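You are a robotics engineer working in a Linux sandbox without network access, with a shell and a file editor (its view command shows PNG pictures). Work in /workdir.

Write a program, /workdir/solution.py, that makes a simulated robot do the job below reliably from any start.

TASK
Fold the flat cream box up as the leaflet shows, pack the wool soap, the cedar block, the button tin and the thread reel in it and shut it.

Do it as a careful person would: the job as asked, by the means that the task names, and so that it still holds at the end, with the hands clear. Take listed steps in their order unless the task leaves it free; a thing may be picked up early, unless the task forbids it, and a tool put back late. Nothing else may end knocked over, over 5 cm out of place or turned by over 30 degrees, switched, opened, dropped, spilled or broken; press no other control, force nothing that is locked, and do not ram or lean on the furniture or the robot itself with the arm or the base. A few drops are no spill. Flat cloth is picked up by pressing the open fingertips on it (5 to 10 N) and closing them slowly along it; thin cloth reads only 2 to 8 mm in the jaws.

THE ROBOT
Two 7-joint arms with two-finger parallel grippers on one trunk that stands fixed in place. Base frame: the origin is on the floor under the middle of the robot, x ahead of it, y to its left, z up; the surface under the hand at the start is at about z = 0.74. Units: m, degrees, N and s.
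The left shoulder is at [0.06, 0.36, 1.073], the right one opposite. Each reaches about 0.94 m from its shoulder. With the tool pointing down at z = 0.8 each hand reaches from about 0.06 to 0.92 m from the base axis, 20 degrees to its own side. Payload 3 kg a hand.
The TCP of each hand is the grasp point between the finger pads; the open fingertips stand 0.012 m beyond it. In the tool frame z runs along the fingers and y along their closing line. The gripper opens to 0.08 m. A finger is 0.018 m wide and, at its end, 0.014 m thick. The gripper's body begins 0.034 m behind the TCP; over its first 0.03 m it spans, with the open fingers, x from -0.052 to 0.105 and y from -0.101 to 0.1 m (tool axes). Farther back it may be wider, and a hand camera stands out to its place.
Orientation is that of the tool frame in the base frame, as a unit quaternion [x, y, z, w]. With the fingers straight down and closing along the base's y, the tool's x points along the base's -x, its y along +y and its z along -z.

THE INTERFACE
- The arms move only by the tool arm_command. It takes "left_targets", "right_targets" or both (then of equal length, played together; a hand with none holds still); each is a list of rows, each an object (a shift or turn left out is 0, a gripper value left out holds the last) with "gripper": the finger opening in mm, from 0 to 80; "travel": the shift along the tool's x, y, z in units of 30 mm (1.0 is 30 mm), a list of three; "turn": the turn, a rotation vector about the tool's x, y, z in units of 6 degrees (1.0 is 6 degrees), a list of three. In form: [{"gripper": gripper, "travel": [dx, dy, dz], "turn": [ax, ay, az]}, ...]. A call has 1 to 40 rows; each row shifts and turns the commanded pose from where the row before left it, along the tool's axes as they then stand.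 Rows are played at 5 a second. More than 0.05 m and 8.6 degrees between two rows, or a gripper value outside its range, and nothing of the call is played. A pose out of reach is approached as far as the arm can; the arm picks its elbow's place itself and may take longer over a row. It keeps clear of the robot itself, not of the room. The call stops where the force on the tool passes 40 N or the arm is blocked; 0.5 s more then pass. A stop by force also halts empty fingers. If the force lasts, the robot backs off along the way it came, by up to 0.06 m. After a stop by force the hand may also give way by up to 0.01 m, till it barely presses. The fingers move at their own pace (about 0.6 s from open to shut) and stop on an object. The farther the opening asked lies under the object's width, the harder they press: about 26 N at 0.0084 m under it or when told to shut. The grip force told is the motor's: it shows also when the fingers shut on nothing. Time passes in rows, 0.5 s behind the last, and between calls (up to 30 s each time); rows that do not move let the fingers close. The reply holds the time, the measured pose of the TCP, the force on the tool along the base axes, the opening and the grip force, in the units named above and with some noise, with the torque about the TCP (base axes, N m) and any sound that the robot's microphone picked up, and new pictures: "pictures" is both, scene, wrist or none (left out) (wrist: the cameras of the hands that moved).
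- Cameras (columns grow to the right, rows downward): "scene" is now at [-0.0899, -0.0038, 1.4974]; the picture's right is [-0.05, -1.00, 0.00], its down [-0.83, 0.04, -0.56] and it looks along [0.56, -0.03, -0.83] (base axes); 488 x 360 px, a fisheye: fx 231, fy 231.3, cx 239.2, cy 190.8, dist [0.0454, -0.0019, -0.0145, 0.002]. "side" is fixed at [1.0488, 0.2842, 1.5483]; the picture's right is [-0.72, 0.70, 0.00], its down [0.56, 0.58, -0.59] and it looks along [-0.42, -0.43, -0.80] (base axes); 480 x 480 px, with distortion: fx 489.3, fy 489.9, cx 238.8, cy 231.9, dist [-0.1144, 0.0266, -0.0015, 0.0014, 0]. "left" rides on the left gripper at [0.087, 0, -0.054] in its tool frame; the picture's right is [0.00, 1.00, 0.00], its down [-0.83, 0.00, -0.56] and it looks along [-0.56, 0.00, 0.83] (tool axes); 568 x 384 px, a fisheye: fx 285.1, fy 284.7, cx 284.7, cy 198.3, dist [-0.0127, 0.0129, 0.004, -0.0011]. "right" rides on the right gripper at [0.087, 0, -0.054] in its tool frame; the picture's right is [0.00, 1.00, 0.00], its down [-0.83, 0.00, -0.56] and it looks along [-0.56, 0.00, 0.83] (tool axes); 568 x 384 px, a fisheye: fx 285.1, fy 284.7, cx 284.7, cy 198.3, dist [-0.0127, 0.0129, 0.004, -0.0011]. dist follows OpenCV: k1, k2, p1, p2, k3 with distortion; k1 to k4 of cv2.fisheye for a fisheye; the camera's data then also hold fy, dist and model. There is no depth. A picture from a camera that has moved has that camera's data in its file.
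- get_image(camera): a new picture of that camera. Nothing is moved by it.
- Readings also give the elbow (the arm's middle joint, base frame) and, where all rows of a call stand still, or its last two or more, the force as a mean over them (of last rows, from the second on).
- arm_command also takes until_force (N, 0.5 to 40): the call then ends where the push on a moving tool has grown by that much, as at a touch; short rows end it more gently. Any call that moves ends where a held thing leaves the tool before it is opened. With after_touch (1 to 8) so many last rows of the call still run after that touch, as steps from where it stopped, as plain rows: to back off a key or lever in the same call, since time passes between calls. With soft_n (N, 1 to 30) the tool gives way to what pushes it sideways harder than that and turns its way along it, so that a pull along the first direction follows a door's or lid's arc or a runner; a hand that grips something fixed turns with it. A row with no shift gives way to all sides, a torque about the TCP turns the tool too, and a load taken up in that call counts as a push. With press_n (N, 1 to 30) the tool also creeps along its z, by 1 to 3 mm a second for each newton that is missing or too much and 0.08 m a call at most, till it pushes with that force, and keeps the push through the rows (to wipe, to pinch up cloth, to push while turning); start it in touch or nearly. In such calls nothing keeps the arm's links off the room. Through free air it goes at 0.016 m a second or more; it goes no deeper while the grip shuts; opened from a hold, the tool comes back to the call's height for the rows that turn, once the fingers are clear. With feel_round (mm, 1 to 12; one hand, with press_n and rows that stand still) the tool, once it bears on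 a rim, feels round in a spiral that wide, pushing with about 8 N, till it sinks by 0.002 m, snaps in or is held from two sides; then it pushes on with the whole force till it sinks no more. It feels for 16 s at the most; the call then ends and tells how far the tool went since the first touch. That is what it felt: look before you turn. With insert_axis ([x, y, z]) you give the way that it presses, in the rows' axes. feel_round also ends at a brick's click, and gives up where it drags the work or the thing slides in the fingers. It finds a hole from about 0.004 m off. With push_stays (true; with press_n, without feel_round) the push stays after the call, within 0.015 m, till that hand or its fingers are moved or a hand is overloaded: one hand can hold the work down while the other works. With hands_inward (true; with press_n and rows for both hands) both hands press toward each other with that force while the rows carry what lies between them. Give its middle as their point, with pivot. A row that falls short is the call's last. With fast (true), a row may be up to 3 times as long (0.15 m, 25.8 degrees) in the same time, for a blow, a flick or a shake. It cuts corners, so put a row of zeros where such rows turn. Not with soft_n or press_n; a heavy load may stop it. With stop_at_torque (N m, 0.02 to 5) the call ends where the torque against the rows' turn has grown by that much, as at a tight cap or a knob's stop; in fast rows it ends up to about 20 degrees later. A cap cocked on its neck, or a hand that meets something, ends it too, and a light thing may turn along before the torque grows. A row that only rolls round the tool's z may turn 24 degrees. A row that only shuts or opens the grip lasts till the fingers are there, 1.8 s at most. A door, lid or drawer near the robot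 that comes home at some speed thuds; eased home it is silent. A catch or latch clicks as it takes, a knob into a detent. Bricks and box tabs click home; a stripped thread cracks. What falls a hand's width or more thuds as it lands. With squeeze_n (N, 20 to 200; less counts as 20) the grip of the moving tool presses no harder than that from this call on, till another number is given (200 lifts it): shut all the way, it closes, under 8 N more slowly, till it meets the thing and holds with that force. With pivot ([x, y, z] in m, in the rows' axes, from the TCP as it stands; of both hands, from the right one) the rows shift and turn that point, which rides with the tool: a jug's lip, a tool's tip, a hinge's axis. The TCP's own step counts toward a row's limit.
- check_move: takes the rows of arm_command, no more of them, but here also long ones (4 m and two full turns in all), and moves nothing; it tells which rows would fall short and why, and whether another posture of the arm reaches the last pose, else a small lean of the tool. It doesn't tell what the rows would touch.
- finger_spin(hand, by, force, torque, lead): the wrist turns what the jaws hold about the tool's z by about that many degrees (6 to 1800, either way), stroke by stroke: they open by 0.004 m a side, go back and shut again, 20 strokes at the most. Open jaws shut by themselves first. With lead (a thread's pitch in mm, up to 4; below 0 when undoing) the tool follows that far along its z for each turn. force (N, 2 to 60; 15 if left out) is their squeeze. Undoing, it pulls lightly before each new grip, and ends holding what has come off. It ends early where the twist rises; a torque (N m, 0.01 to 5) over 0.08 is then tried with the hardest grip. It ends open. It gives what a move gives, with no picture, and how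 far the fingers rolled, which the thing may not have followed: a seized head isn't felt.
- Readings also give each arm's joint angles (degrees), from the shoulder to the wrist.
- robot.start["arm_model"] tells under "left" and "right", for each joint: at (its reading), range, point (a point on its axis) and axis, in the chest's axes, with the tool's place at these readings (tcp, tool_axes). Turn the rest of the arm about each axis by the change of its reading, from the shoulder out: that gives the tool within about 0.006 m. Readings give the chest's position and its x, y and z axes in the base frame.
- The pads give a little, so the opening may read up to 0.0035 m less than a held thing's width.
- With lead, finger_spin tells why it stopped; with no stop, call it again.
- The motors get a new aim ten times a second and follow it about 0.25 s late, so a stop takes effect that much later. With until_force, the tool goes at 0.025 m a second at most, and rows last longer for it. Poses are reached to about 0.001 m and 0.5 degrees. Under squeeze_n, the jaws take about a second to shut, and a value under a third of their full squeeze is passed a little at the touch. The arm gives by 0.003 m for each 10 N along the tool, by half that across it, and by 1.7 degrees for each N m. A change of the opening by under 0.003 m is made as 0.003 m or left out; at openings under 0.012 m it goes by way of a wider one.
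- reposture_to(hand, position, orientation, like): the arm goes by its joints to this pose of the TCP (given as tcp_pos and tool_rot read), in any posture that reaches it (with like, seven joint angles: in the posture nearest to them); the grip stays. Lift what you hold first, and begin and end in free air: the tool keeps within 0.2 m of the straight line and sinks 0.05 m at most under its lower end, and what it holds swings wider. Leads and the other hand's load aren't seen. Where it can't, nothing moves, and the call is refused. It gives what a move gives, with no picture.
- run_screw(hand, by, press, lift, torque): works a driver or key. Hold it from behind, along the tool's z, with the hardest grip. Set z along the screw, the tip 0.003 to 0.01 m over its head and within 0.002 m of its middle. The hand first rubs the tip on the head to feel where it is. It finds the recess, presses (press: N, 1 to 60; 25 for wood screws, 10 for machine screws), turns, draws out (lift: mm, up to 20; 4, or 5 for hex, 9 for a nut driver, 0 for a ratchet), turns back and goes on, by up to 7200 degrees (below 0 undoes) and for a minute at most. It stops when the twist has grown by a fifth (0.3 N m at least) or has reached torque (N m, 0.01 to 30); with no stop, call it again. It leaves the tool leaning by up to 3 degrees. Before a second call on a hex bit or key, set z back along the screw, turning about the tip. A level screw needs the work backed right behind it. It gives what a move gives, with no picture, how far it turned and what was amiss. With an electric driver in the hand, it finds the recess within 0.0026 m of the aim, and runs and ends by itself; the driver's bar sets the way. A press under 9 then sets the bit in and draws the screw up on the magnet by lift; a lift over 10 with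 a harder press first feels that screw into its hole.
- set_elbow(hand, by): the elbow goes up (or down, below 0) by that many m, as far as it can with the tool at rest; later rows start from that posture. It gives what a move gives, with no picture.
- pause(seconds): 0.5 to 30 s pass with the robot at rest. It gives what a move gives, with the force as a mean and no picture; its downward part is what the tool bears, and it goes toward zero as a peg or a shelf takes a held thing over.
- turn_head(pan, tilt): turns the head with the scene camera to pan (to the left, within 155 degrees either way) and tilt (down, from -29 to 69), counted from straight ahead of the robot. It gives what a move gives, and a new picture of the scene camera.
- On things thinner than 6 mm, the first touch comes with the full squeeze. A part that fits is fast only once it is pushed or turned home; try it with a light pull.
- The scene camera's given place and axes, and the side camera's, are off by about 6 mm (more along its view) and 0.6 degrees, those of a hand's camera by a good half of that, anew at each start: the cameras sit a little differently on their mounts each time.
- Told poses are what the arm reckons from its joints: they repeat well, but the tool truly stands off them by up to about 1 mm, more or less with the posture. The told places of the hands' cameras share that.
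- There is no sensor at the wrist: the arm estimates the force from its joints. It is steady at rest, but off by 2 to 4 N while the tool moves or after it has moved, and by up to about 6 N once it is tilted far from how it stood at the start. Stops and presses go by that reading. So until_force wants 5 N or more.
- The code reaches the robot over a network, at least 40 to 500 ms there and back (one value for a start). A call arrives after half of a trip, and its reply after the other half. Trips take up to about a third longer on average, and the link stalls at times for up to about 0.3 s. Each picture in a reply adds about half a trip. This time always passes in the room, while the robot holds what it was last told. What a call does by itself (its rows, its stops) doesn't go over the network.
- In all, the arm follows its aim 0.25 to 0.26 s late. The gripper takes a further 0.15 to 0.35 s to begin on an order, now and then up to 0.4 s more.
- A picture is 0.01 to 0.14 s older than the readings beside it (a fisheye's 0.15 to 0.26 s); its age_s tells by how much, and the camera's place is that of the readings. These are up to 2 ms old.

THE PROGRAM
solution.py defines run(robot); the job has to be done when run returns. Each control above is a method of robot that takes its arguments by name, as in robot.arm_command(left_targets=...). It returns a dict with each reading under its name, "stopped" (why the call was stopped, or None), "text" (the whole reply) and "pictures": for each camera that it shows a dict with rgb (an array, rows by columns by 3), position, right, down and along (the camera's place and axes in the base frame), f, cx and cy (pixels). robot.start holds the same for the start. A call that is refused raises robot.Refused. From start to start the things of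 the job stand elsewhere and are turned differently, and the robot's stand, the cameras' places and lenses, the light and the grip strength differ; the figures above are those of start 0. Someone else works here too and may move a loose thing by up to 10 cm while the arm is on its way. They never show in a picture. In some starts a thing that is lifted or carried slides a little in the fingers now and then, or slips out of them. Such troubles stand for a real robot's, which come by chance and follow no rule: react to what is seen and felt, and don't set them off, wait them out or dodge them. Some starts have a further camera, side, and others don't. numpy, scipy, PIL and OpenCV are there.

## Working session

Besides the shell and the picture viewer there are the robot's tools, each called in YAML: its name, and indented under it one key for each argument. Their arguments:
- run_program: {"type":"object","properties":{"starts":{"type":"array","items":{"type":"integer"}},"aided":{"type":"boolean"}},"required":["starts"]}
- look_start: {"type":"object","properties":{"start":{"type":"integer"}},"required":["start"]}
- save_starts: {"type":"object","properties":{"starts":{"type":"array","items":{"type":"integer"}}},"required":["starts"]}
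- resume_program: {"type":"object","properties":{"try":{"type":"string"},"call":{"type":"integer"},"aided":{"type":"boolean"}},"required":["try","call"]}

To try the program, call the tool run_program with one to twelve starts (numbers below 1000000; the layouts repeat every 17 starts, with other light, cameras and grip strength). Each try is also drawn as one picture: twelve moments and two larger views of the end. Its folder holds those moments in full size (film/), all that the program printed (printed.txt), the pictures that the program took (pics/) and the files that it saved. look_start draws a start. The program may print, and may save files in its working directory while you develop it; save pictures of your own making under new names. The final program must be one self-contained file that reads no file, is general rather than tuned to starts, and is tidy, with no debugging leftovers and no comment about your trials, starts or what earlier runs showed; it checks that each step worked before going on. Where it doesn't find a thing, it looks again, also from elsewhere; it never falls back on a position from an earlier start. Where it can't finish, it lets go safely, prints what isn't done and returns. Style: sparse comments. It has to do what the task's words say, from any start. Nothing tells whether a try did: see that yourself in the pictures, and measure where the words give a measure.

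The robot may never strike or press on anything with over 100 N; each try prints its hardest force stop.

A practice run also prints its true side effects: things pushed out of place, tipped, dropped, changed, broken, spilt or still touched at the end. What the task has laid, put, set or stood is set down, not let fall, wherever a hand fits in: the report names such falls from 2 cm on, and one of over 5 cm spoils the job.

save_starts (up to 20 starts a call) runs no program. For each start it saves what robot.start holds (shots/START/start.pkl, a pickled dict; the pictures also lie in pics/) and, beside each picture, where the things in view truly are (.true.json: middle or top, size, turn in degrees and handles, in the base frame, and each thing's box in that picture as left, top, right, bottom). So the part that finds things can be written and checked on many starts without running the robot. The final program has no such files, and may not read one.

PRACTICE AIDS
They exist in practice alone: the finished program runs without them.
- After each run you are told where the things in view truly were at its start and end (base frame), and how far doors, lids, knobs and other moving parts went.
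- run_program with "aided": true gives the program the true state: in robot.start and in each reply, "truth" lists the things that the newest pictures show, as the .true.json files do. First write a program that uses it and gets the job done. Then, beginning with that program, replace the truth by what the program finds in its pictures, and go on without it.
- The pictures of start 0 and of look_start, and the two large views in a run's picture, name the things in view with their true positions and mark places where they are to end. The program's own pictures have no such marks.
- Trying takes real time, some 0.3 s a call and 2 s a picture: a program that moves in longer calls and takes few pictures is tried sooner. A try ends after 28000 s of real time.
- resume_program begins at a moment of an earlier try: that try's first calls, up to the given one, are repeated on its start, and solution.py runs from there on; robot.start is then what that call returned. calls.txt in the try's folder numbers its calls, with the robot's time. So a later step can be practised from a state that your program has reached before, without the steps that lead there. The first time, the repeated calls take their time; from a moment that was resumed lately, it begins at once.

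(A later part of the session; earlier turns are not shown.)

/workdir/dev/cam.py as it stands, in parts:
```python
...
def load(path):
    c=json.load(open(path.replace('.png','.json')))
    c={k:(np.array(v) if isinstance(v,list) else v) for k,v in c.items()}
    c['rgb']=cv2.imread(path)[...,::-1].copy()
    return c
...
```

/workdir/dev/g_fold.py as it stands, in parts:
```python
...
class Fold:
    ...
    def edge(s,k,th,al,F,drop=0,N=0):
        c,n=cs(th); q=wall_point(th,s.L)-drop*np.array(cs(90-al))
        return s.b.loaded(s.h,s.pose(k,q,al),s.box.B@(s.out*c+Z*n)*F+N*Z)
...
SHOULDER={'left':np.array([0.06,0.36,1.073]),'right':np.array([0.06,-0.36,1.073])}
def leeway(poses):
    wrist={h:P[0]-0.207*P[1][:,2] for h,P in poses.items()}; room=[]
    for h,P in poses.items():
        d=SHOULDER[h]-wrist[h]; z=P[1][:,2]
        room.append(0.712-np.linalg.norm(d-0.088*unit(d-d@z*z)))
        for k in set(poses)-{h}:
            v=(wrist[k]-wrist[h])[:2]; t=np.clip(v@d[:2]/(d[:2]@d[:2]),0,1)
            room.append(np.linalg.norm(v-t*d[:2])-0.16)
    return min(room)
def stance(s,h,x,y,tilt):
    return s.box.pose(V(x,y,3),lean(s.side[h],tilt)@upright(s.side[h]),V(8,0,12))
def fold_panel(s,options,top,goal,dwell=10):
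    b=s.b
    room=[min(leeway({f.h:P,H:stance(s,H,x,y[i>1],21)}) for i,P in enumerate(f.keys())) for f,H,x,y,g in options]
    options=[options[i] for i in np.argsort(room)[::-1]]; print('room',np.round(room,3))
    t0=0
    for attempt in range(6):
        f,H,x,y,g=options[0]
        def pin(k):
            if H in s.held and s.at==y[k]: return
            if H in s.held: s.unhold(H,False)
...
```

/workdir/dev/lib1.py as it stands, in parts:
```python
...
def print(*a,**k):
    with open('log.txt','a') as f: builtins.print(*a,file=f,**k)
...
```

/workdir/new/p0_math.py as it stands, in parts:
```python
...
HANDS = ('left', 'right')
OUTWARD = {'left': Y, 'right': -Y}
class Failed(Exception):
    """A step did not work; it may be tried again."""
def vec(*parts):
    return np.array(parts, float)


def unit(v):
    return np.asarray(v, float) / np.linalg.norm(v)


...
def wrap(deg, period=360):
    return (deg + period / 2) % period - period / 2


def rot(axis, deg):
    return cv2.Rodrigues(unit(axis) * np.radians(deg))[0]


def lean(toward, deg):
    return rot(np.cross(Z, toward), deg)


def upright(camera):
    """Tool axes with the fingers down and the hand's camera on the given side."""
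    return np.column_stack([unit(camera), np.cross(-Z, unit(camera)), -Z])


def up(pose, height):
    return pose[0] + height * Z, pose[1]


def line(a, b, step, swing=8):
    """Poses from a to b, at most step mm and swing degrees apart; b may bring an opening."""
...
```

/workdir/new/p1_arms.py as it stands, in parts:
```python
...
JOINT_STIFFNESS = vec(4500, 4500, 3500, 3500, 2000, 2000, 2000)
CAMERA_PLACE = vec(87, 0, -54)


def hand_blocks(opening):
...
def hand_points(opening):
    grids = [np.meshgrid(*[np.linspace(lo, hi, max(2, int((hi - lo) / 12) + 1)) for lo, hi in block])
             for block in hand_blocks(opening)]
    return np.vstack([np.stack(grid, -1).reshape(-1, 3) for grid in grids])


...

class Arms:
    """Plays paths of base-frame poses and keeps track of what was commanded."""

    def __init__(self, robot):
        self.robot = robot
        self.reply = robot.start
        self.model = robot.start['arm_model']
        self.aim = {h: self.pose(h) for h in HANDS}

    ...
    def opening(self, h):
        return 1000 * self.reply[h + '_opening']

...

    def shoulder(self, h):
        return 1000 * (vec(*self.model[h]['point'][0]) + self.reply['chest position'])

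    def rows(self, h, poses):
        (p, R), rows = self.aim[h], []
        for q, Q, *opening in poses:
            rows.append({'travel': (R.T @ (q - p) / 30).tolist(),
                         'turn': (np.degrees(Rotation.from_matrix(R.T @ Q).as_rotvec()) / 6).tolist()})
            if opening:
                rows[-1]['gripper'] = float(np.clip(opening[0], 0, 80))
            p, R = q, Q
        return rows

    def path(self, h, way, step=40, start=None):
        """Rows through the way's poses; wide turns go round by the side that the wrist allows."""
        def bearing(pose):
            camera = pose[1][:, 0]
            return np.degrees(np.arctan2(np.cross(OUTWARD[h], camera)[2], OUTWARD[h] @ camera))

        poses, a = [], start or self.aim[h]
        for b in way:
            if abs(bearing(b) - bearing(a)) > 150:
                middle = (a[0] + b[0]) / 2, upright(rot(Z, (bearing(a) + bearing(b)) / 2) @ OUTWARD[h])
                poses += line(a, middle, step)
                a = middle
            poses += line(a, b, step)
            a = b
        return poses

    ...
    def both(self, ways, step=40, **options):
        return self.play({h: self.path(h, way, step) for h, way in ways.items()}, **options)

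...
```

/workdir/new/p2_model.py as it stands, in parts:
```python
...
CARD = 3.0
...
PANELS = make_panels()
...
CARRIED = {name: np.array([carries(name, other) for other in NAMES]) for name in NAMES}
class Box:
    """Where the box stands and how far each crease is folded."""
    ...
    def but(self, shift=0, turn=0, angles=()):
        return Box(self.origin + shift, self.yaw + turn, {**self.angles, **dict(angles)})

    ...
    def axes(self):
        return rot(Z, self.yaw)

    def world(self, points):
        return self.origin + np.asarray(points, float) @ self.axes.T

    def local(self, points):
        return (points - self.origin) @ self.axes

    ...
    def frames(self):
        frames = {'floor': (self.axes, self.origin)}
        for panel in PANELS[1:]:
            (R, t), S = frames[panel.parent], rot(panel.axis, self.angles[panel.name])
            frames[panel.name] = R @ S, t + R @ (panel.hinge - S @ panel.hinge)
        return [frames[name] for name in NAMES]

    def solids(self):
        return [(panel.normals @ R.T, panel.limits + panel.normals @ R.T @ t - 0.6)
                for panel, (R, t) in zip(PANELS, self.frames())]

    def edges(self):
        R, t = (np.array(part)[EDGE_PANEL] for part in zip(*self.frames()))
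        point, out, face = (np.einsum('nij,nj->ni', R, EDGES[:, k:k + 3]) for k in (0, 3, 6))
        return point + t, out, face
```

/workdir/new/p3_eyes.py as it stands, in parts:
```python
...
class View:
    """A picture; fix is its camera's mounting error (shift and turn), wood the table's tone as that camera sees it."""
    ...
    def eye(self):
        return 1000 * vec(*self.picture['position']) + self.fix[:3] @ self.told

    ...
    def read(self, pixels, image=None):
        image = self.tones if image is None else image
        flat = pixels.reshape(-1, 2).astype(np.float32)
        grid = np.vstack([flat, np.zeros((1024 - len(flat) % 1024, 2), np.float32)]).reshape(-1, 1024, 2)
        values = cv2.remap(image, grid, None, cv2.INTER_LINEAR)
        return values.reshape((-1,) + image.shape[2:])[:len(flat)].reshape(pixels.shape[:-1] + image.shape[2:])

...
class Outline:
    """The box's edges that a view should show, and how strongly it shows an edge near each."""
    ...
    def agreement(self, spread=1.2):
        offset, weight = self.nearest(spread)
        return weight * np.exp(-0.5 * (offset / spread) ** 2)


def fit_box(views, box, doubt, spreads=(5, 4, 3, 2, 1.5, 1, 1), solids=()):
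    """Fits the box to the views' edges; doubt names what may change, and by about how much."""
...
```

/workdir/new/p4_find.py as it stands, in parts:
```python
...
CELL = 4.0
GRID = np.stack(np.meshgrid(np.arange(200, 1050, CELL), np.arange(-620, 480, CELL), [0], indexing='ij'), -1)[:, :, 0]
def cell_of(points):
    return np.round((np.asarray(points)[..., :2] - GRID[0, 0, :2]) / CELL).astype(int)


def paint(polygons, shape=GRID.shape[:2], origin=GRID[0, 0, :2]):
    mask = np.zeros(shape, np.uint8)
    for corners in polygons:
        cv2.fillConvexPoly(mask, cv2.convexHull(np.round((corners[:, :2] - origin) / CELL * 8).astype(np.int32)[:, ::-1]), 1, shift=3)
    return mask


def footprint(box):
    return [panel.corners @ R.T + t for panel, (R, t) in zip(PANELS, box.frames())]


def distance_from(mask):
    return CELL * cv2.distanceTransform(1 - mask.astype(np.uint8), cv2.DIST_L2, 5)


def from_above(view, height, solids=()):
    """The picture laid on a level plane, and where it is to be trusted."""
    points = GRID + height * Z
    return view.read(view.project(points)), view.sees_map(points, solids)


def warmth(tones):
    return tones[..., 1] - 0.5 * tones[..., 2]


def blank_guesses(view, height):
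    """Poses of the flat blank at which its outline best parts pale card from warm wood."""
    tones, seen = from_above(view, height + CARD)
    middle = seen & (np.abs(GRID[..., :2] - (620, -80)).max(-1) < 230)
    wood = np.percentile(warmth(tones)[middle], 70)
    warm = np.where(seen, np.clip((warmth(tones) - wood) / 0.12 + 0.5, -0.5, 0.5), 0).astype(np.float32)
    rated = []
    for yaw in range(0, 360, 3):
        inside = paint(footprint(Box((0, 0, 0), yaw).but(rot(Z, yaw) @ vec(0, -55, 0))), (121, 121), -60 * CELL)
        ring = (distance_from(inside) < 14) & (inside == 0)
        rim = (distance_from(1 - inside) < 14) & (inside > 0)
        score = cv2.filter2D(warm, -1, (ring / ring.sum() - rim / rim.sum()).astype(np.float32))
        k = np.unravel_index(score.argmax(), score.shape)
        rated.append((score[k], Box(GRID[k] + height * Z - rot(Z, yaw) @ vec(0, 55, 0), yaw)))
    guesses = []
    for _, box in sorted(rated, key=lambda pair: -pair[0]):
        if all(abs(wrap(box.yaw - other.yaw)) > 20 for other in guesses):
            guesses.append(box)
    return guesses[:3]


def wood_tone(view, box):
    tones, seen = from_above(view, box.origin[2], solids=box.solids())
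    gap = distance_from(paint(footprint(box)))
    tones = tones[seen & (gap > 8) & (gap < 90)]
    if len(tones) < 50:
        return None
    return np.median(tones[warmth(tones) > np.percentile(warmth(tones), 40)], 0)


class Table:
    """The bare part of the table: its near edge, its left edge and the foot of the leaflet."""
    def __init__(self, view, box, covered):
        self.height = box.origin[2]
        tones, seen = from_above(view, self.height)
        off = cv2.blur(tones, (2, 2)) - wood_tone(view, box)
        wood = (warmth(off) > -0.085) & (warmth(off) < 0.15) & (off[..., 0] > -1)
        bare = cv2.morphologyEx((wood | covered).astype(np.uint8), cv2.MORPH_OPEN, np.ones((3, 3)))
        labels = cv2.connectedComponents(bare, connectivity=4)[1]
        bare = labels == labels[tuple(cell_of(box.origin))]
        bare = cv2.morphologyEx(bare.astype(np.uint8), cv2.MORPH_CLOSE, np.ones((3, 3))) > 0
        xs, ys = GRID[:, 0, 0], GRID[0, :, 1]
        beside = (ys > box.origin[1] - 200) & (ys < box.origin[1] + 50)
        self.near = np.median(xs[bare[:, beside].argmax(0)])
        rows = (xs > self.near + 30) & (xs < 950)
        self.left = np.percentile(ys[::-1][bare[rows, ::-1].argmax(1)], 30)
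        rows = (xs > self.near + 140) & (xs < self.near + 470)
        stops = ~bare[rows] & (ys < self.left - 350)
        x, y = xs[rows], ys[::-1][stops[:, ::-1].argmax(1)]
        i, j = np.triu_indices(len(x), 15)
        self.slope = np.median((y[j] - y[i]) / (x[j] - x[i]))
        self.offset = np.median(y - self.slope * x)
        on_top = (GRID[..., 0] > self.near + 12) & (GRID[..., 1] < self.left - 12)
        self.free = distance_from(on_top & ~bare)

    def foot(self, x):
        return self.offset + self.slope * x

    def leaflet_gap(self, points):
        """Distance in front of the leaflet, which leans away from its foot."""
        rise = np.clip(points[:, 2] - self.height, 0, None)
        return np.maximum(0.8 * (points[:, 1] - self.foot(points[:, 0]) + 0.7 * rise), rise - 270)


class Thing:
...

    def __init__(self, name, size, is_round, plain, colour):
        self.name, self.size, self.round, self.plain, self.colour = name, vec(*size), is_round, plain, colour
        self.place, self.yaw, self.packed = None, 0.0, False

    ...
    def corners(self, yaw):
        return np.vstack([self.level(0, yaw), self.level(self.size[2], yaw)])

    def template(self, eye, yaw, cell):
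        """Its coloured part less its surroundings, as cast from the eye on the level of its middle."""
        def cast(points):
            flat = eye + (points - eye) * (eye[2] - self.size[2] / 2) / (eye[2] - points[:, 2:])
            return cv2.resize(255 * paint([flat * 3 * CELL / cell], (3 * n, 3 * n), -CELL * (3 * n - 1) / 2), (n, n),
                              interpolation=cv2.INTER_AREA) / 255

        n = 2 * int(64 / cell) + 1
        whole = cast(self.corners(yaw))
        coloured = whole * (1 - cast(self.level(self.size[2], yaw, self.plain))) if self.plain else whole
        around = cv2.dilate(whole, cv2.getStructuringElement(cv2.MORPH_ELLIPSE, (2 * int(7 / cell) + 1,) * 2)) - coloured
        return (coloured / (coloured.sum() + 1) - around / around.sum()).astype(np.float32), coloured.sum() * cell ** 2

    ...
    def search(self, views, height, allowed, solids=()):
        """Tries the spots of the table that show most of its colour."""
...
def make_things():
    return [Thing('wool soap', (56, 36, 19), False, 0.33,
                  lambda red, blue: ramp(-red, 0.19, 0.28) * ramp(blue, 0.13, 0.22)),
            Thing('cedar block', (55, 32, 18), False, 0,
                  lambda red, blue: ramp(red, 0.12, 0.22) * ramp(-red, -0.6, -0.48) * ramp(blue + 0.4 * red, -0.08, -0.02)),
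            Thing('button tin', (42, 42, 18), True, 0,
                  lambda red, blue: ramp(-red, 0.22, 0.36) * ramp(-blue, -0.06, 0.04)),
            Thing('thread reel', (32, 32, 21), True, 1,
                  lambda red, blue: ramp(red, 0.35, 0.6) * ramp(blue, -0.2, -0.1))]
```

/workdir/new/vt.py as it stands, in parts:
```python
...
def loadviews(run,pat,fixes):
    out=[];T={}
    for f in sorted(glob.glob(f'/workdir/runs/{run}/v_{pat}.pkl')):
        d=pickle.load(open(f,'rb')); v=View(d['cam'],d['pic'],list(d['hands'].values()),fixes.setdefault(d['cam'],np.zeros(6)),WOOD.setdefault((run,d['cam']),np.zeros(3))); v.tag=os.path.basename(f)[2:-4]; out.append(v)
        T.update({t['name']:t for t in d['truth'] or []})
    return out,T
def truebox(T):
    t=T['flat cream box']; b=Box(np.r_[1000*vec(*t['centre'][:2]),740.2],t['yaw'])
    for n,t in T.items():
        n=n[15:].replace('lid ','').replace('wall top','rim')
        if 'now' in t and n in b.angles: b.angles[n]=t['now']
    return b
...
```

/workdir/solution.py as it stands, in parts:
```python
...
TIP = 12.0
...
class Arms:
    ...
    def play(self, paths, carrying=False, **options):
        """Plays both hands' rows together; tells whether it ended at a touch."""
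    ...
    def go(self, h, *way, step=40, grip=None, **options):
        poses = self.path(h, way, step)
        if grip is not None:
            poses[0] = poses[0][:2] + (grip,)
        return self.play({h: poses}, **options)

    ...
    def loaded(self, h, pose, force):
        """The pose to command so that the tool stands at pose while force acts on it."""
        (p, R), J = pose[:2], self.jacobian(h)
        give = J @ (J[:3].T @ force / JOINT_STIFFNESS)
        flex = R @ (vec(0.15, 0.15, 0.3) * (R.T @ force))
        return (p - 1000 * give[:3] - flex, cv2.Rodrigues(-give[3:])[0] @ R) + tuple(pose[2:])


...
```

```bash
cd /workdir/new; python3 - <<'E'
import numpy as np
def cs(d): return np.cos(np.radians(d)),np.sin(np.radians(d))
def chain(f,t,i,r):
    p=np.array([-66,1.5])
    for a,l in ((f,39.4),(f+t,7),(f+t+i,r)):
        c,n=cs(a); p=p+l*np.array([-c,n])
    return p-1.5*np.array([n,c])
for q in ((19,24,12),(21,38,12),(25,53,12)): print((chain(*q,35.6)-(-0.7+2.9,5)).round(1))
r=30.6
for q,al in [((34,54,12,r),0),((44,55,12,r),3),((54,55,12,r),6),((62,56,12,r),6),((70,58,12,r),5),((75,62,12,r),4)]: print((chain(*q)-(2.9,0)).round(1),al)
E
python3 - <<'E'
s=open('/workdir/new/p4_find.py').read()
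a=s.index('def blank_guesses'); b=s.index('def wood_tone')
s=s[:a]+'''def box_guesses(view, box, yaws):
    """Poses of the box at which its outline best parts pale card from warm wood."""
    height = box.origin[2]
    tones, seen = from_above(view, height)
    middle = seen & (np.abs(GRID[..., :2] - box.origin[:2]).max(-1) < 230)
    wood = np.percentile(warmth(tones)[middle], 70)
    warm = np.where(seen, np.clip((warmth(tones) - wood) / 0.12 + 0.5, -0.5, 0.5), 0).astype(np.float32)
    rated = []
    for yaw in yaws:
        turned = box.but(turn=yaw - box.yaw)
        centre = turned.world(55 * Y)
        inside = paint([cast(view.eye, corners, height) - centre for corners in turned.corners()], (121, 121), -60 * CELL)
        ring = (distance_from(inside) < 14) & (inside == 0)
        rim = (distance_from(1 - inside) < 14) & (inside > 0)
        score = cv2.filter2D(warm, -1, (ring / ring.sum() - rim / rim.sum()).astype(np.float32))
        k = np.unravel_index(score.argmax(), score.shape)
        rated.append((score[k], turned.but(GRID[k] + height * Z - centre)))
    guesses = []
    for _, guess in sorted(rated, key=lambda pair: -pair[0]):
        if all(abs(wrap(guess.yaw - other.yaw)) > 20 for other in guesses):
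            guesses.append(guess)
    return guesses[:3]


'''+s[b:]
s=s.replace('''def footprint(box):
    return [panel.corners @ R.T + t for panel, (R, t) in zip(PANELS, box.frames())]
''','''def cast(eye, points, height):
    return eye + (points - eye) * (eye[2] - height) / (eye[2] - points[:, 2:])
''').replace('paint(footprint(box))','paint(box.corners())')
s=s.replace('''        def cast(points):
            flat = eye + (points - eye) * (eye[2] - self.size[2] / 2) / (eye[2] - points[:, 2:])
            return cv2.resize(255 * paint([flat * 3 * CELL / cell], (3 * n, 3 * n), -CELL * (3 * n - 1) / 2), (n, n),
                              interpolation=cv2.INTER_AREA) / 255
''','''        def shadow(points):
            fine = paint([cast(eye, points, self.size[2] / 2) * 3 * CELL / cell], (3 * n, 3 * n), -CELL * (3 * n - 1) / 2)
            return fine.reshape(n, 3, n, 3).mean((1, 3))
''').replace("whole = cast(self.corners(yaw))","whole = shadow(self.corners(yaw))").replace("(1 - cast(self.level","(1 - shadow(self.level")
s=s.replace('''    def template(self''','''    def solid(self):
        sides = cs(self.yaw + np.arange(0, 360, 45 if self.round else 90)).T
        normals = np.vstack([np.c_[sides, np.zeros(len(sides))], Z])
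        return normals, ((self.corners(self.yaw) + self.place) @ normals.T).max(0)

    def template(self''')
s=s.replace("def __init__(self, name, size, is_round, plain, colour):","def __init__(self, name, size, is_round, plain, slot, colour):").replace("self.place, self.yaw, self.packed = None, 0.0, False","self.slot, self.place, self.yaw = vec(*slot, CARD), None, 0.0\n        self.sure = 0.16 if plain == 1 else 0.42")
s=s.replace("False, 0.33,\n","False, 0.33, (36, -15),\n").replace("False, 0,\n","False, 0, (-36, -17),\n").replace("True, 0,\n","True, 0, (30, 31),\n").replace("True, 1,\n","True, 1, (-32, 31),\n")
open('/workdir/new/p4_find.py','w').write(s)
s=open('/workdir/new/p2_model.py').read()
s=s.replace('''    def solids(self):''','''    def corners(self):
        return [panel.corners @ R.T + t for panel, (R, t) in zip(PANELS, self.frames())]

    def solids(self):''')
open('/workdir/new/p2_model.py','w').write(s)
s=open('/workdir/new/p3_eyes.py').read()
s+='''def agreement(views, box, solids=()):
    values = np.concatenate([Outline(view, box, 3, solids).agreement() for view in views])
    return values.sum() / (len(values) + 5)


def scan_crease(views, box, name, angles, solids=()):
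    """The box with one crease at the angle where the most of what it carries meets an edge."""
    def support(guess):
        outlines = [Outline(view, guess, 4, solids, CARRIED[name]) for view in views]
        return sum((outline.agreement(1.8) - 0.4).sum() for outline in outlines)

    return max((box.but(angles={name: angle}) for angle in angles), key=support)


'''
open('/workdir/new/p3_eyes.py','w').write(s)
E
cat > p5_bench.py <<'E'
# ---------------------------------------------------------------- looking

CAMERAS = ('scene',) + HANDS
PLACE_DOUBT = {'x': 20, 'y': 20, 'yaw': 6}
MOUNT_DOUBT = {(camera, k): doubt * (1.7 if camera == 'scene' else 1)
               for camera in CAMERAS for k, doubt in enumerate((4, 4, 6, 0.4, 0.4, 0.4))}
CAMERA_AXIS = vec(-0.5631, 0, 0.8264)
WIDE_FIT = (8, 6, 5, 4, 3, 2, 1.5, 1, 1)


class Bench:
    """What is known of the table and of all that is on it, and the looks that keep it up to date."""

    def __init__(self, robot):
        self.robot, self.arms = robot, Arms(robot)
        self.fixes = {camera: np.zeros(6) for camera in CAMERAS}
        self.woods = {camera: np.zeros(3) for camera in CAMERAS}
        self.things = make_things()
        self.box, self.table = Box((620, -20, 740), 180), None

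    @property
    def front(self):
        """The hand on the side of the box's front wall."""
        return 'left' if self.box.axes[1, 1] < 0 else 'right'

    @property
    def back(self):
        return HANDS[self.front == 'left']

    def side(self, h):
        return -Y if h == self.front else Y

    def solids(self, but=None):
        return [thing.solid() for thing in self.things if thing.place is not None and thing is not but]

    def pictures(self, cameras):
        hands = [self.arms.pose(h) + (self.arms.opening(h),) for h in HANDS]
        return [View(camera, self.robot.get_image(camera=camera)['pictures'][camera], hands,
                     self.fixes[camera], self.woods[camera]) for camera in cameras]

    def fly(self, goals, opening=80):
        """Takes the hands straight up clear of the work, and then over to their goals."""
        arms = self.arms
        ceiling = max(corners[:, 2].max() for corners in self.box.corners()) + 50
        rises = {h: ceiling - arms.aim[h][0][2] for h in goals}
        if max(rises.values()) > 1:
            arms.both({h: [up(arms.aim[h], max(rise, 0))] for h, rise in rises.items()}, step=20)
        arms.both({h: [goal + (opening,), goal] for h, goal in goals.items()})

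    def overview(self, attempt=0):
        x, y, z = ((590, 230, 1090), (500, 330, 1090), (680, 170, 1050))[attempt % 3]
        self.fly({h: (vec(x, 0, z) + y * OUTWARD[h], upright(OUTWARD[h])) for h in HANDS})
        self.robot.turn_head(pan=-3, tilt=52)
        return self.pictures(CAMERAS)

    def find_box(self, yaws, doubt):
        for attempt in range(3):
            views = self.overview(attempt)
            before = {camera: fix.copy() for camera, fix in self.fixes.items()}
            for guess in box_guesses(views[0], self.box, yaws):
                box = fit_box(views, guess, doubt, WIDE_FIT)
                if agreement(views, box) > 0.55:
                    self.box = box
                    return views
                for camera, fix in self.fixes.items():
                    fix[:] = before[camera]
        raise Failed('the box is not to be seen')

    def find_thing(self, thing, views=None):
        near = np.linalg.norm(GRID[..., :2] - self.box.origin[:2], axis=2) < 520
        for attempt in range(3):
            views = views if views and not attempt else self.overview(attempt)
            place, yaw, quality = thing.search(views, self.box.origin[2], self.table.top if self.table else near)
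            if quality > thing.sure:
                thing.place, thing.yaw = place, yaw
                return
        raise Failed('the %s is not to be seen' % thing.name)

    def survey(self):
        views = self.find_box(range(0, 360, 3), {**PLACE_DOUBT, **MOUNT_DOUBT})
        for view in views:
            view.wood[:] = wood_tone(view, self.box)
        covered = distance_from(paint(self.box.corners())) < 10
        for thing in self.things:
            self.find_thing(thing, views)
            covered |= np.linalg.norm(GRID[..., :2] - thing.place[:2], axis=2) < thing.radius + 22
        self.table = Table(views[0], self.box, covered)
        self.calibrate(views)

    def calibrate(self, views):
        """Finds how the cameras sit on their mounts from views of the blank from all sides."""
        middle = self.box.world(55 * Y)
        for turn, tilt, distance in ((90, -22, 250), (-90, 0, 260), (-90, -22, 230), (0, 14, 240), (0, -8, 280)):
            goals = {}
            for h, out in OUTWARD.items():
                camera = rot(Z, turn * out[1]) @ out
                R = lean(camera, tilt) @ upright(camera)
                p = middle + (125 if turn else 70) * out - R @ (distance * CAMERA_AXIS + CAMERA_PLACE)
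                goals[h] = p + out * max(0, 135 - 3 * min(tilt, 0) * (turn == 0) - (p - middle) @ out), R
            if leeway(goals) > 0 and min(self.clearance(pose, 80) for pose in goals.values()) > 15:
                self.fly(goals)
                views = views + self.pictures(HANDS)
        self.box = fit_box(views, self.box, {'z': 1.5, **PLACE_DOUBT, **MOUNT_DOUBT}, WIDE_FIT, self.solids())
        if min(agreement([view], self.box, self.solids()) for view in views) < 0.45:
            raise Failed('the views of the blank do not agree')

    def look(self, focus=0, creases=()):
        """Looks at the box from both ends, and measures where it is and how far the creases are folded."""
        for attempt in range(2):
            height = max(185, max(corners[:, 2].max() for corners in self.box.corners()) - self.box.origin[2] + 60)
            self.fly({h: self.box.pose(focus * Y + 100 * self.side(h) + height * Z, upright(self.side(h)), 0 * Z) for h in HANDS})
            views = self.pictures(HANDS)
            box = self.measure(views, dict(creases))
            if agreement(views, box, self.solids()) > 0.5:
                self.box = box
                return views
            self.find_box(self.box.yaw + np.arange(-45, 46, 3), PLACE_DOUBT)
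        raise Failed('the box does not look as it should')

    def measure(self, views, creases):
        box, solids = self.box, self.solids()
        for name, (low, high) in creases.items():
            box = scan_crease(views, box, name, np.arange(low, high + 1, 3.0), solids)
        box = fit_box(views, box, PLACE_DOUBT, (8, 6, 4, 3, 2), solids)
        for name, (low, high) in creases.items():
            box = scan_crease(views, box, name, np.arange(low, high + 1, 3.0), solids)
        folded = {name: 5 if name in creases else 1.5 for name, angle in box.angles.items() if angle or name in creases}
        return fit_box(views, box, {**PLACE_DOUBT, **folded}, (2.5, 2, 1.5, 1, 1), solids)

    def clearance(self, pose, opening, but=None):
        """The least gap between a hand and the leaflet, the things or the raised parts of the box."""
        points = hand_points(opening) @ pose[1].T + pose[0]
        raised = [solid for solid, corners in zip(self.box.solids(), self.box.corners())
                  if corners[:, 2].max() > self.box.origin[2] + 8]
        return min([self.table.leaflet_gap(points).min()]
                   + [(points @ normals.T - limits).max(1).min() for normals, limits in raised + self.solids(but)])


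E
python3 - <<'E'
s=open('/workdir/new/p1_arms.py').read()
s=s.replace('''class Arms:''','''def leeway(poses):
    """How much room the arms have at these poses: short of their reach, and clear of each other."""
    wrists = {h: pose[0] - 207 * pose[1][:, 2] for h, pose in poses.items()}
    room = []
    for h, pose in poses.items():
        arm, along = SHOULDER[h] - wrists[h], pose[1][:, 2]
        room.append(712 - np.linalg.norm(arm - 88 * unit(arm - arm @ along * along)))
        for other in set(poses) - {h}:
            apart = (wrists[other] - wrists[h])[:2]
            room.append(np.linalg.norm(apart - np.clip(apart @ arm[:2] / (arm[:2] @ arm[:2]), 0, 1) * arm[:2]) - 160)
    return min(room)


def bearing(h, R):
    """How far the hand is turned from having its camera outward, away from the robot being negative."""
    camera = R[:, 0]
    return np.degrees(np.arctan2(-camera[0], OUTWARD[h] @ camera))


class Arms:''')
s=s.replace('''CAMERA_PLACE = vec(87, 0, -54)
''','''CAMERA_PLACE = vec(87, 0, -54)
SHOULDER = {h: vec(60, 0, 1073) + 360 * OUTWARD[h] for h in HANDS}
''')
a=s.index("    def shoulder(self"); b=s.index("    def rows(self"); s=s[:a]+s[b:]
a=s.index("        def bearing(pose):"); b=s.index("            poses += line(a, b, step)")
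s=s[:a]+'''        poses, a = [], start or self.aim[h]
        for b in way:
            turns = bearing(h, a[1]), bearing(h, b[1])
            if np.ptp(turns) > 150:
                middle = (a[0] + b[0]) / 2, upright(rot(Z, np.mean(turns) * OUTWARD[h][1]) @ OUTWARD[h])
                poses += line(a, middle, step)
                a = middle
'''+s[b:]
open('/workdir/new/p1_arms.py','w').write(s)
s=open('/workdir/new/p4_find.py').read()
s=s.replace('''        self.free = distance_from(on_top & ~bare)
''','''        self.free = distance_from(on_top & ~bare)
        self.top = on_top & (GRID[..., 1] > self.foot(GRID[..., 0]))
''')
open('/workdir/new/p4_find.py','w').write(s)
E
python3 - <<'E'
import pickle
for s in (0,4,9,15):
    d=pickle.load(open(f'/workdir/shots/{s}/start.pkl','rb')); print(d['chest position'],d['arm_model']['left']['point'][0],d['left_tcp_pos'],d['right_tcp_pos'],d['left_tool_rot'])
E
cat > c5.py <<'E'
exec(open('/workdir/new/vt.py').read())
for run in sys.argv[1:]:
    fx={}; V,T=loadviews(run,'0_*',fx); b=truebox(T); sc=[v for v in V if v.camera=='scene'][0]
    cov=distance_from(paint(b.corners()))<10
    for th in make_things(): cov|=np.linalg.norm(GRID[...,:2]-1000*vec(*T[th.name]['centre'][:2]),axis=2)<th.radius+22
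    tb=Table(sc,b,cov); print(run,tb.near,tb.left,round(tb.foot(600)),[(g.origin[:2]-b.origin[:2],wrap(g.yaw-b.yaw)) for g in box_guesses(sc,Box((620,-20,740),180),range(0,360,3))][:1])
E
python3 c5.py 083_start0 083_start9 084_start4 084_start15 084_start11
```

```text
[-132.2   42.4]
[-121.6   49.8]
[-106.9   55.6]
[-98.   60.9] 0
[-86.6  64.9] 3
[-75.3  67. ] 6
[-65.6  66.9] 6
[-55.6  64.9] 5
[-48.5  61.4] 4
[-0.0001, 0.0001, 1.0728] [0.06, 0.36, 0.0] [0.6382, 0.236, 1.0553] [0.4633, -0.2899, 0.9758] [0.0, 1.0, 0.0, 0.0]
[-0.0001, 0.0001, 1.0729] [0.06, 0.36, 0.0] [0.5855, 0.3644, 1.0117] [0.5851, -0.1514, 1.0728] [0.0, 1.0, 0.0, -0.001]
[0.0001, -0.0002, 1.0728] [0.06, 0.36, 0.0] [0.5751, 0.1216, 1.0492] [0.5168, -0.3394, 1.0579] [-0.001, 1.0, 0.0, 0.001]
[-0.0001, -0.0, 1.0729] [0.06, 0.36, 0.0] [0.5538, 0.3702, 1.0688] [0.6077, -0.2137, 1.0097] [-0.002, 1.0, 0.0, -0.001]
083_start0 344.0 152.0 -328 [(array([17.25,  3.7 ]), 1.0)]
083_start9 336.0 100.0 -390 [(array([4.71, 2.35]), 0.0)]
084_start4 388.0 236.0 -265 [(array([ 12.4 , -10.32]), -1.0)]
084_start15 380.0 252.0 -236 [(array([1.  , 5.31]), 2.0)]
084_start11 280.0 156.0 -320 [(array([-2.37,  8.25]), 0.0)]
```

```bash
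cd /workdir/new; python3 - <<'E'
s=open('p5_bench.py').read()
a=s.index("    def fly(self"); b=s.index("    def overview")
s=s[:a]+'''    def ceiling(self):
        return max(self.box.origin[2] + 150, max(corners[:, 2].max() for corners in self.box.corners()) + 50)

    def fly(self, goals, opening=80):
        """Takes the hands straight up clear of the work, over, and down to their goals."""
        arms, ceiling = self.arms, self.ceiling()
        rises = {h: ceiling - arms.aim[h][0][2] for h in goals}
        if max(rises.values()) > 1:
            arms.both({h: [up(arms.aim[h], max(rise, 0))] for h, rise in rises.items()}, step=25)
        arms.both({h: [up(goal, max(ceiling - goal[0][2], 0)) + (opening,), goal, goal] for h, goal in goals.items()})

'''+s[b:]
s=s.replace("height = max(185, max(corners[:, 2].max() for corners in self.box.corners()) - self.box.origin[2] + 60)","height = max(185, self.ceiling() - self.box.origin[2] + 10)")
a=s.index("    def clearance(self")
s=s[:a]+'''    def gap(self, points, but=None):
        """The least gap from the points to the leaflet, the things and the raised parts of the box."""
        raised = [solid for solid, corners in zip(self.box.solids(), self.box.corners())
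                  if corners[:, 2].max() > self.box.origin[2] + 8]
        return min([self.table.leaflet_gap(points).min()]
                   + [(points @ normals.T - limits).max(1).min() for normals, limits in raised + self.solids(but)])

    def clearance(self, poses, opening, but=None):
        points = hand_points(opening)
        return self.gap(np.vstack([points @ pose[1].T + pose[0] for pose in poses]), but)


'''
s=s.replace("min(self.clearance(pose, 80) for pose in goals.values()) > 15","self.clearance(goals.values(), 80) > 15")
open('p5_bench.py','w').write(s)
E
cat > p6_move.py <<'E'
# ---------------------------------------------------------------- carrying things

IDLE = {h: (vec(400, 0, 1110) + 450 * OUTWARD[h], upright(OUTWARD[h])) for h in HANDS}
WORK_ZONES = ((163, -135, 230), (90, -235, 385))


class Grasp:
    """A way to hold a thing: the hand, its camera's bearing from the thing's length, and its lean."""

    def __init__(self, thing, h, turn, tilt):
        self.thing, self.hand, self.turn, self.tilt = thing, h, turn, tilt
        self.width = thing.size[0 if turn % 180 else 1]
        self.opening = min(80, self.width + 22)

    def pose(self, place, yaw):
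        camera = rot(Z, yaw + self.turn) @ X
        R = lean(camera, self.tilt) @ upright(camera)
        return place + (5 + np.abs(cs(self.tilt)) @ (8, 8.5)) * Z - 4 * R[:, 2], R

    def strain(self, pose):
        """How awkward a pose is for the arm."""
        room, turn = leeway({self.hand: pose}), bearing(self.hand, pose[1])
        if room < 8 or not -105 < turn < 140:
            return np.inf
        return 0.4 * max(0, 45 - room) - 0.01 * room + 0.03 * abs(turn)


def find_route(bench, grasp, goal, yaw):
    """The lowest clear way for the held thing, as (place, yaw) pairs, or None."""
    thing, box = grasp.thing, bench.box
    x, y, _ = box.local(thing.place)
    aside = np.sign(x) * max(abs(x), 195)
    for lift in (10, 28, 49):
        for vias in ([], [(x, 20)], [(aside, y), (aside, 20)]):
            level = (0, 0, box.origin[2] + lift)
            route = [(place * (1, 1, 0) + level, thing.yaw) for place in [thing.place] + [box.world((*via, 0)) for via in vias]]
            route.append((goal * (1, 1, 0) + level, yaw))
            poses = [grasp.pose(*stop) for stop in route]
            rows = bench.arms.path(grasp.hand, poses, 8, poses[0])
            body = (thing.corners(thing.yaw) + route[0][0] - poses[0][0]) @ poses[0][1]
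            if (max(map(grasp.strain, poses)) < np.inf and bench.gap(np.vstack([body @ R.T + p for p, R in rows]), thing) > 4.5
                    and bench.clearance(rows[::2], grasp.width, thing) > 6):
                return route


def plan_carry(bench, thing, goal, cameras=None):
    """The easiest grasp and route to goal; cameras tells, by hand, how the hand may face there."""
    options = []
    for h in HANDS:
        for turn in range(0, 360, 30 if thing.round else 180 if cameras else 90):
            yaws = [np.degrees(np.arctan2(c[1], c[0])) - turn for c in cameras[h]] if cameras else [thing.yaw]
            for tilt in (0, -10, -19, 10) + (() if cameras else (-29, -38, 19)):
                grasp = Grasp(thing, h, turn, tilt)
                start = grasp.pose(thing.place, thing.yaw)
                for yaw in yaws:
                    cost = grasp.strain(start) + grasp.strain(grasp.pose(goal, yaw))
                    options.append((cost + abs(tilt) + 0.3 * grasp.width + 0.03 * abs(wrap(yaw - thing.yaw)), grasp, yaw))
    rated = []
    for cost, grasp, yaw in sorted((o for o in options if o[0] < np.inf), key=lambda o: o[0])[:40]:
        room = bench.clearance([grasp.pose(thing.place, thing.yaw)], grasp.opening, thing)
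        if room > 2 and bench.clearance([grasp.pose(goal, yaw)], 0 if cameras else grasp.opening, thing) > 2:
            rated.append((cost + 2 * max(0, 15 - room), grasp, yaw))
    for _, grasp, yaw in sorted(rated, key=lambda o: o[0])[:6]:
        route = find_route(bench, grasp, goal, yaw)
        if route:
            return grasp, route


def hover(pose, distance=80):
    return pose[0] - distance * pose[1][:, 2], pose[1]


def sight(bench, thing, h, reach):
    """Looks for a thing with a hand's camera; tells whether it was about where it was expected."""
    solids = bench.solids(thing) + bench.box.solids()
    place, yaw, quality = thing.fit(bench.pictures([h]), thing.place, reach, solids)
    if quality < thing.sure:
        bench.find_thing(thing)
        return False
    same = np.linalg.norm(place - thing.place) < 14 and abs(wrap(yaw - thing.yaw, 180)) < 18
    thing.place, thing.yaw = place, thing.yaw + wrap(yaw - thing.yaw, 180)
    return same


def carry(bench, thing, goal, grasp, route):
    """Takes a thing to goal; on any mishap it only finds out where the thing then is."""
    arms, h, yaw = bench.arms, grasp.hand, route[-1][1]
    bench.fly({**IDLE, h: hover(grasp.pose(thing.place, thing.yaw))})
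    if not sight(bench, thing, h, 110):
        return
    start, end = grasp.pose(thing.place, thing.yaw), grasp.pose(goal, yaw)
    arms.go(h, hover(start, 32), step=15, grip=grasp.opening)
    if arms.go(h, start, step=5, until_force=12):
        arms.go(h, hover(start), step=15)
        return
    arms.go(h, start, grip=0)
    try:
        if arms.opening(h) < 12:
            raise Failed('nothing in the fingers')
        way = [grasp.pose(*stop) for stop in route[1:]]
        arms.go(h, up(start, way[0][0][2] - start[0][2]), step=10, carrying=True)
        arms.go(h, *way, step=22, carrying=True)
        arms.go(h, up(end, -1), step=5, until_force=8, carrying=True)
        thing.place, thing.yaw = goal, yaw
    except Failed as trouble:
        print('%s: %s' % (thing.name, trouble))
        thing.place = arms.pose(h)[0] * (1, 1, 0) + goal * Z
    arms.go(h, arms.aim[h], grip=max(arms.opening(h), grasp.width) + 8)
    arms.go(h, hover(arms.aim[h]), step=14)
    arms.go(h, arms.aim[h], grip=80)
    sight(bench, thing, h, 60)


def zone(box, half_width, low, high):
    return box.world([(x, y, 0) for x in (-half_width, half_width) for y in (low, high)])


def set_aside(bench, thing, blocked, wanted):
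    """Takes a thing to the free spot of the table that lies nearest to wanted."""
    table, xy = bench.table, GRID[..., :2]
    free = (blocked > thing.radius + 6) & (distance_from(~table.top) > 28) & (table.free > 60)
    free &= xy[..., 1] > table.foot(xy[..., 0]) + 80
    free &= np.minimum(*[np.linalg.norm(xy - SHOULDER[h][:2], axis=2) for h in HANDS]) < 830
    for other in bench.things:
        free &= (other is thing) | (np.linalg.norm(xy - other.place[:2], axis=2) > thing.radius + other.radius + 32)
    for _ in range(8):
        if free.any():
            spot = GRID[free][np.linalg.norm(xy[free] - wanted[:2], axis=1).argmin()] + bench.box.origin * Z
            plan = plan_carry(bench, thing, spot)
            if plan:
                return carry(bench, thing, spot, *plan)
            free &= np.linalg.norm(xy - spot[:2], axis=2) > 40
    raise Failed('no room for the ' + thing.name)


def work_place(bench):
    """Where the blank should lie for both hands to get at all its edges."""
    table, x = bench.table, np.clip(bench.table.near + 232, 570, 630)
    if bench.front == 'left':
        yaw, wanted, low, high = 180, 55, table.foot(x - 60) + 397, table.left - 85
    else:
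        yaw, wanted, low, high = 0, -55, table.foot(x) + 275, table.left - 160
    y = np.clip(wanted, low, high) if low < high else max(high, low - 8)
    return bench.box.but((vec(x, y, 0) - bench.box.origin) * (1, 1, 0), wrap(yaw - bench.box.yaw))


def slide_path(box, goal):
    n = int(max(np.linalg.norm(goal.origin - box.origin) / 8, abs(goal.yaw - box.yaw) / 2)) + 1
    return [box.but((goal.origin - box.origin) * k / n, (goal.yaw - box.yaw) * k / n) for k in range(n + 1)]


def clear_way(bench):
    """Moves the things out of the blank's way to its work place, and out of the hands' way there."""
    goal = work_place(bench)
    swept = [corners for box in slide_path(bench.box, goal) for corners in box.corners()]
    blocked = distance_from(paint(swept + [zone(goal, *limits) for limits in WORK_ZONES]))
    for _ in range(16):
        in_way = [thing for thing in bench.things if blocked[tuple(cell_of(thing.place))] < thing.radius - 3]
        if not in_way:
            return
        set_aside(bench, in_way[0], blocked, in_way[0].place)
    raise Failed('the things could not be moved out of the way')


def slide_blank(bench):
    """Slides the blank under the fingertips of both hands, which also feel the table's height."""
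    arms, force = bench.arms, 16 * Z
    spots = {bench.front: vec(0, -40, CARD), bench.back: vec(0, 160, CARD)}

    def presses(box):
        return {h: box.pose(spot, upright(bench.side(h))) for h, spot in spots.items()}

    bench.fly({h: up(pose, 25) for h, pose in presses(bench.box).items()})
    arms.both({h: [arms.loaded(h, pose, force)] * 3 for h, pose in presses(bench.box).items()}, step=5)
    print('touch', [(arms.pose(h)[0][2] - TIP - 743.2, arms.force(h)) for h in HANDS])
    path = slide_path(bench.box, work_place(bench))
    arms.play({h: [arms.loaded(h, presses(box)[h], force) for box in path] for h in HANDS})
    arms.both({h: [up(pose, 4)] for h, pose in presses(path[-1]).items()}, step=5)
    bench.box = path[-1]


def arrange(bench):
    for _ in range(5):
        clear_way(bench)
        before = bench.box
        bench.look(55)
        goal = work_place(bench)
        if np.linalg.norm(goal.origin - bench.box.origin) < 7 and abs(goal.yaw - bench.box.yaw) < 3:
            return
        if np.linalg.norm(before.origin - bench.box.origin) < 10:
            slide_blank(bench)
    raise Failed('the blank does not slide to its work place')


E
cat > dbg.py <<'E'
import pickle, builtins, time, traceback, base64, os
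np.set_printoptions(precision=1, suppress=True, linewidth=200)
def print(*a):
    with open('log.txt','a') as f: builtins.print(*a,file=f)
class Spy:
    def __init__(s,r): s.r=r; s.start=r.start; s.Refused=r.Refused; s.n=0; s.T={}; s.clock=0; s.fresh={}
    def __getattr__(s,k):
        def f(**a):
            rep=getattr(s.r,k)(**a); s.n+=1; s.clock=rep.get('clock',s.clock)
            if k!='get_image' and k!='check_move': s.fresh={}
            for t in rep.get('truth') or []: s.T[t['name']]=t; s.fresh[t['name']]=t
            if rep.get('stopped') and ('until_force' not in a or 'held' in rep['stopped']): print('   STOP',s.n,rep['stopped'][:110])
            for l in rep['text'].split('\n'):
                if 'out of reach' in l or l.startswith('heard'): print('   NOTE',s.n,l[:160])
            return rep
        return f
def short(n): return n.replace('right ','R').replace('left ','L').replace('front ear','fe').replace('back ear','be').replace(' wall','')
def tname(n): return n[15:].replace('lid wing','wing').replace('lid flap','flap').replace('wall top','rim')
def state(b):
    d=dict(fixes=b.fixes,woods=b.woods,box=vars(b.box),table=b.table and {k:(np.minimum(v,255).astype(np.uint8) if k=='free' else v) for k,v in vars(b.table).items()},things=[(t.place,t.yaw) for t in b.things])
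    return d
def restore(b,d):
    b.fixes,b.woods=d['fixes'],d['woods']; b.box=Box(**d['box']); b.table=Table.__new__(Table); vars(b.table).update(d['table'])
    for t,(p,y) in zip(b.things,d['things']): t.place,t.yaw=p,y
def mark(b,tag):
    print('##',tag,'call',b.robot.n,'t',b.robot.clock); pickle.dump(state(b),open('state_%d.pkl'%b.robot.n,'wb'))
_look=Bench.look; _measure=Bench.measure
def measure(s,views,creases):
    box=_measure(s,views,creases); T=s.robot.fresh; t=T.get('flat cream box')
    pickle.dump(dict(views=[(v.camera,v.picture) for v in views],hands=[s.arms.pose(h)+(s.arms.opening(h),) for h in HANDS],state=state(s),creases=creases,truth=T),open('look_%03d.pkl'%s.robot.n,'wb'))
    msg='  look %d ag=%.2f at %s %.1f'%(s.robot.n,agreement(views,box,s.solids()),box.origin,box.yaw)
    A={tname(n):t['now'] for n,t in T.items() if 'now' in t}
    if t: msg+=' err %s %.1f'%(box.origin[:2]-1000*vec(*t['centre'][:2]),wrap(box.yaw-t['yaw']))
    for n,a in box.angles.items():
        if n in creases or abs(a-A.get(n,a))>3.5: msg+=' %s=%.0f'%(short(n),a)+('(%.0f)'%A[n] if n in A else '')
    print(msg); return box
Bench.measure=measure
_carry=carry
def carry(bench,thing,goal,grasp,route):
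    p=thing.place.copy(); _carry(bench,thing,goal,grasp,route); t=bench.robot.fresh.get(thing.name)
    print('  carry',bench.robot.n,thing.name,grasp.hand,'turn',grasp.turn,'tilt',grasp.tilt,'lift %.0f'%(route[0][0][2]-740),len(route),p[:2],'->',goal[:2],'off',(thing.place-goal)[:2],'err',t and ((thing.place-1000*vec(*t['centre']))[:2],round(wrap(thing.yaw-t['yaw'],180)*(not thing.round)),t['tilt']))
E
cat > r1.py <<'E'
def run(robot):
    b=Bench(Spy(robot))
    try:
        b.survey(); print('table',b.table.near,b.table.left,round(b.table.foot(600)),b.box.origin,b.box.yaw,'goal',work_place(b).origin); mark(b,'surveyed')
        arrange(b); mark(b,'arranged')
    except Exception: print(traceback.format_exc()[-700:])
E
cat mk; ./mk p[0-6]_*.py dbg.py r1.py; python3 -c "import ast;ast.parse(open('/workdir/solution.py').read())"
```

```text
#!/bin/bash
cd /workdir/new; cat "$@" > ../solution.py; python3 -m py_compile ../solution.py
```

run_program:
  starts: [9]
  aided: true

```text
start 9: the program ran to its end; ended at 195 s after 150 calls; force stops 0; side effects: none; picture: runs/085_start9/film.png
truly, at the start (base frame, m): flat cream box middle [0.631, -0.127, 0.741], turned 159.0 degrees; wool soap middle [0.77, -0.28, 0.749], turned 99.0 degrees; flat cream box inside top [0.631, -0.128, 0.743], turned 159.0 degrees; cedar block middle [0.855, -0.137, 0.749], turned 16.0 degrees; button tin middle [0.407, -0.063, 0.749], turned 78.0 degrees; thread reel middle [0.393, -0.203, 0.75], turned 90.0 degrees; box leaflet middle [0.619, -0.488, 0.873], turned -172.0 degrees; flat cream box lid flap middle [0.545, -0.355, 0.741], turned to 0.0 degrees (shut 90.0, open 0.0); flat cream box lid middle [0.572, -0.283, 0.741], turned to -0.0 degrees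 (shut 90.0, open 0.0); flat cream box right lid wing middle [0.486, -0.253, 0.741], turned to 0.0 degrees (shut 90.0, open 0.0); flat cream box right front ear middle [0.568, -0.009, 0.741], turned to -0.0 degrees (shut 90.0, open 0.0); flat cream box left lid wing middle [0.657, -0.318, 0.741], turned to 0.0 degrees (shut 90.0, open 0.0); flat cream box inner wall middle [0.678, -0.003, 0.741], turned to 0.0 degrees (shut 90.0, open 0.0); flat cream box back wall middle [0.601, -0.207, 0.741], turned to -0.0 degrees (shut 90.0, open 0.0); flat cream box wall top middle [0.67, -0.024, 0.741], turned to -0.0 degrees (shut 90.0, open 0.0); flat cream box right back ear middle [0.507, -0.171, 0.741], turned to 0.0 degrees (shut 90.0, open 0.0)
truly, at the end (base frame, m): flat cream box middle [0.631, -0.127, 0.741], turned 159.0 degrees; wool soap middle [0.77, -0.28, 0.749], turned 99.0 degrees; flat cream box inside top [0.631, -0.128, 0.743], turned 159.0 degrees; cedar block middle [0.855, -0.137, 0.749], turned 16.0 degrees; button tin middle [0.407, -0.063, 0.749], turned 78.0 degrees; thread reel middle [0.393, -0.203, 0.75], turned 90.0 degrees; flat cream box back wall middle [0.601, -0.207, 0.741], turned to -0.0 degrees (shut 90.0, open 0.0); flat cream box lid middle [0.572, -0.283, 0.741], turned to -0.0 degrees (shut 90.0, open 0.0); flat cream box right back ear middle [0.507, -0.171, 0.741], turned to 0.0 degrees (shut 90.0, open 0.0); flat cream box left back ear middle [0.695, -0.242, 0.741], turned to 0.0 degrees (shut 90.0, open 0.0); flat cream box right lid wing middle [0.486, -0.253, 0.741], turned to 0.0 degrees (shut 90.0, open 0.0); flat cream box left lid wing middle [0.657, -0.318, 0.741], turned to 0.0 degrees (shut 90.0, open 0.0); box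 leaflet middle [0.619, -0.488, 0.873], turned -172.0 degrees; flat cream box right side middle [0.537, -0.091, 0.741], turned to 0.0 degrees (shut 90.0, open 0.0); flat cream box lid flap middle [0.545, -0.355, 0.741], turned to 0.0 degrees (shut 90.0, open 0.0); flat cream box left side middle [0.726, -0.162, 0.741], turned to 0.0 degrees (shut 90.0, open 0.0)
truly, parts that move: flat cream box lid flap turns from 90 (shut) to 0 (open) degrees: 0 at the start, 0 to 0 on the way, 0 at the end; flat cream box lid turns from 90 (shut) to 0 (open) degrees: -0 at the start, -0 to -0 on the way, -0 at the end; flat cream box right lid wing turns from 90 (shut) to 0 (open) degrees: 0 at the start, 0 to 0 on the way, 0 at the end; flat cream box right front ear turns from 90 (shut) to 0 (open) degrees: -0 at the start, -0 to -0 on the way, -0 at the end; flat cream box left lid wing turns from 90 (shut) to 0 (open) degrees: 0 at the start, 0 to 0 on the way, 0 at the end; flat cream box inner wall turns from 90 (shut) to 0 (open) degrees: 0 at the start, 0 to 0 on the way, 0 at the end; flat cream box back wall turns from 90 (shut) to 0 (open) degrees: -0 at the start, -0 to -0 on the way, -0 at the end; flat cream box wall top turns from 90 (shut) to 0 (open) degrees: -0 at the start, -0 to -0 on the way, -0 at the end
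```

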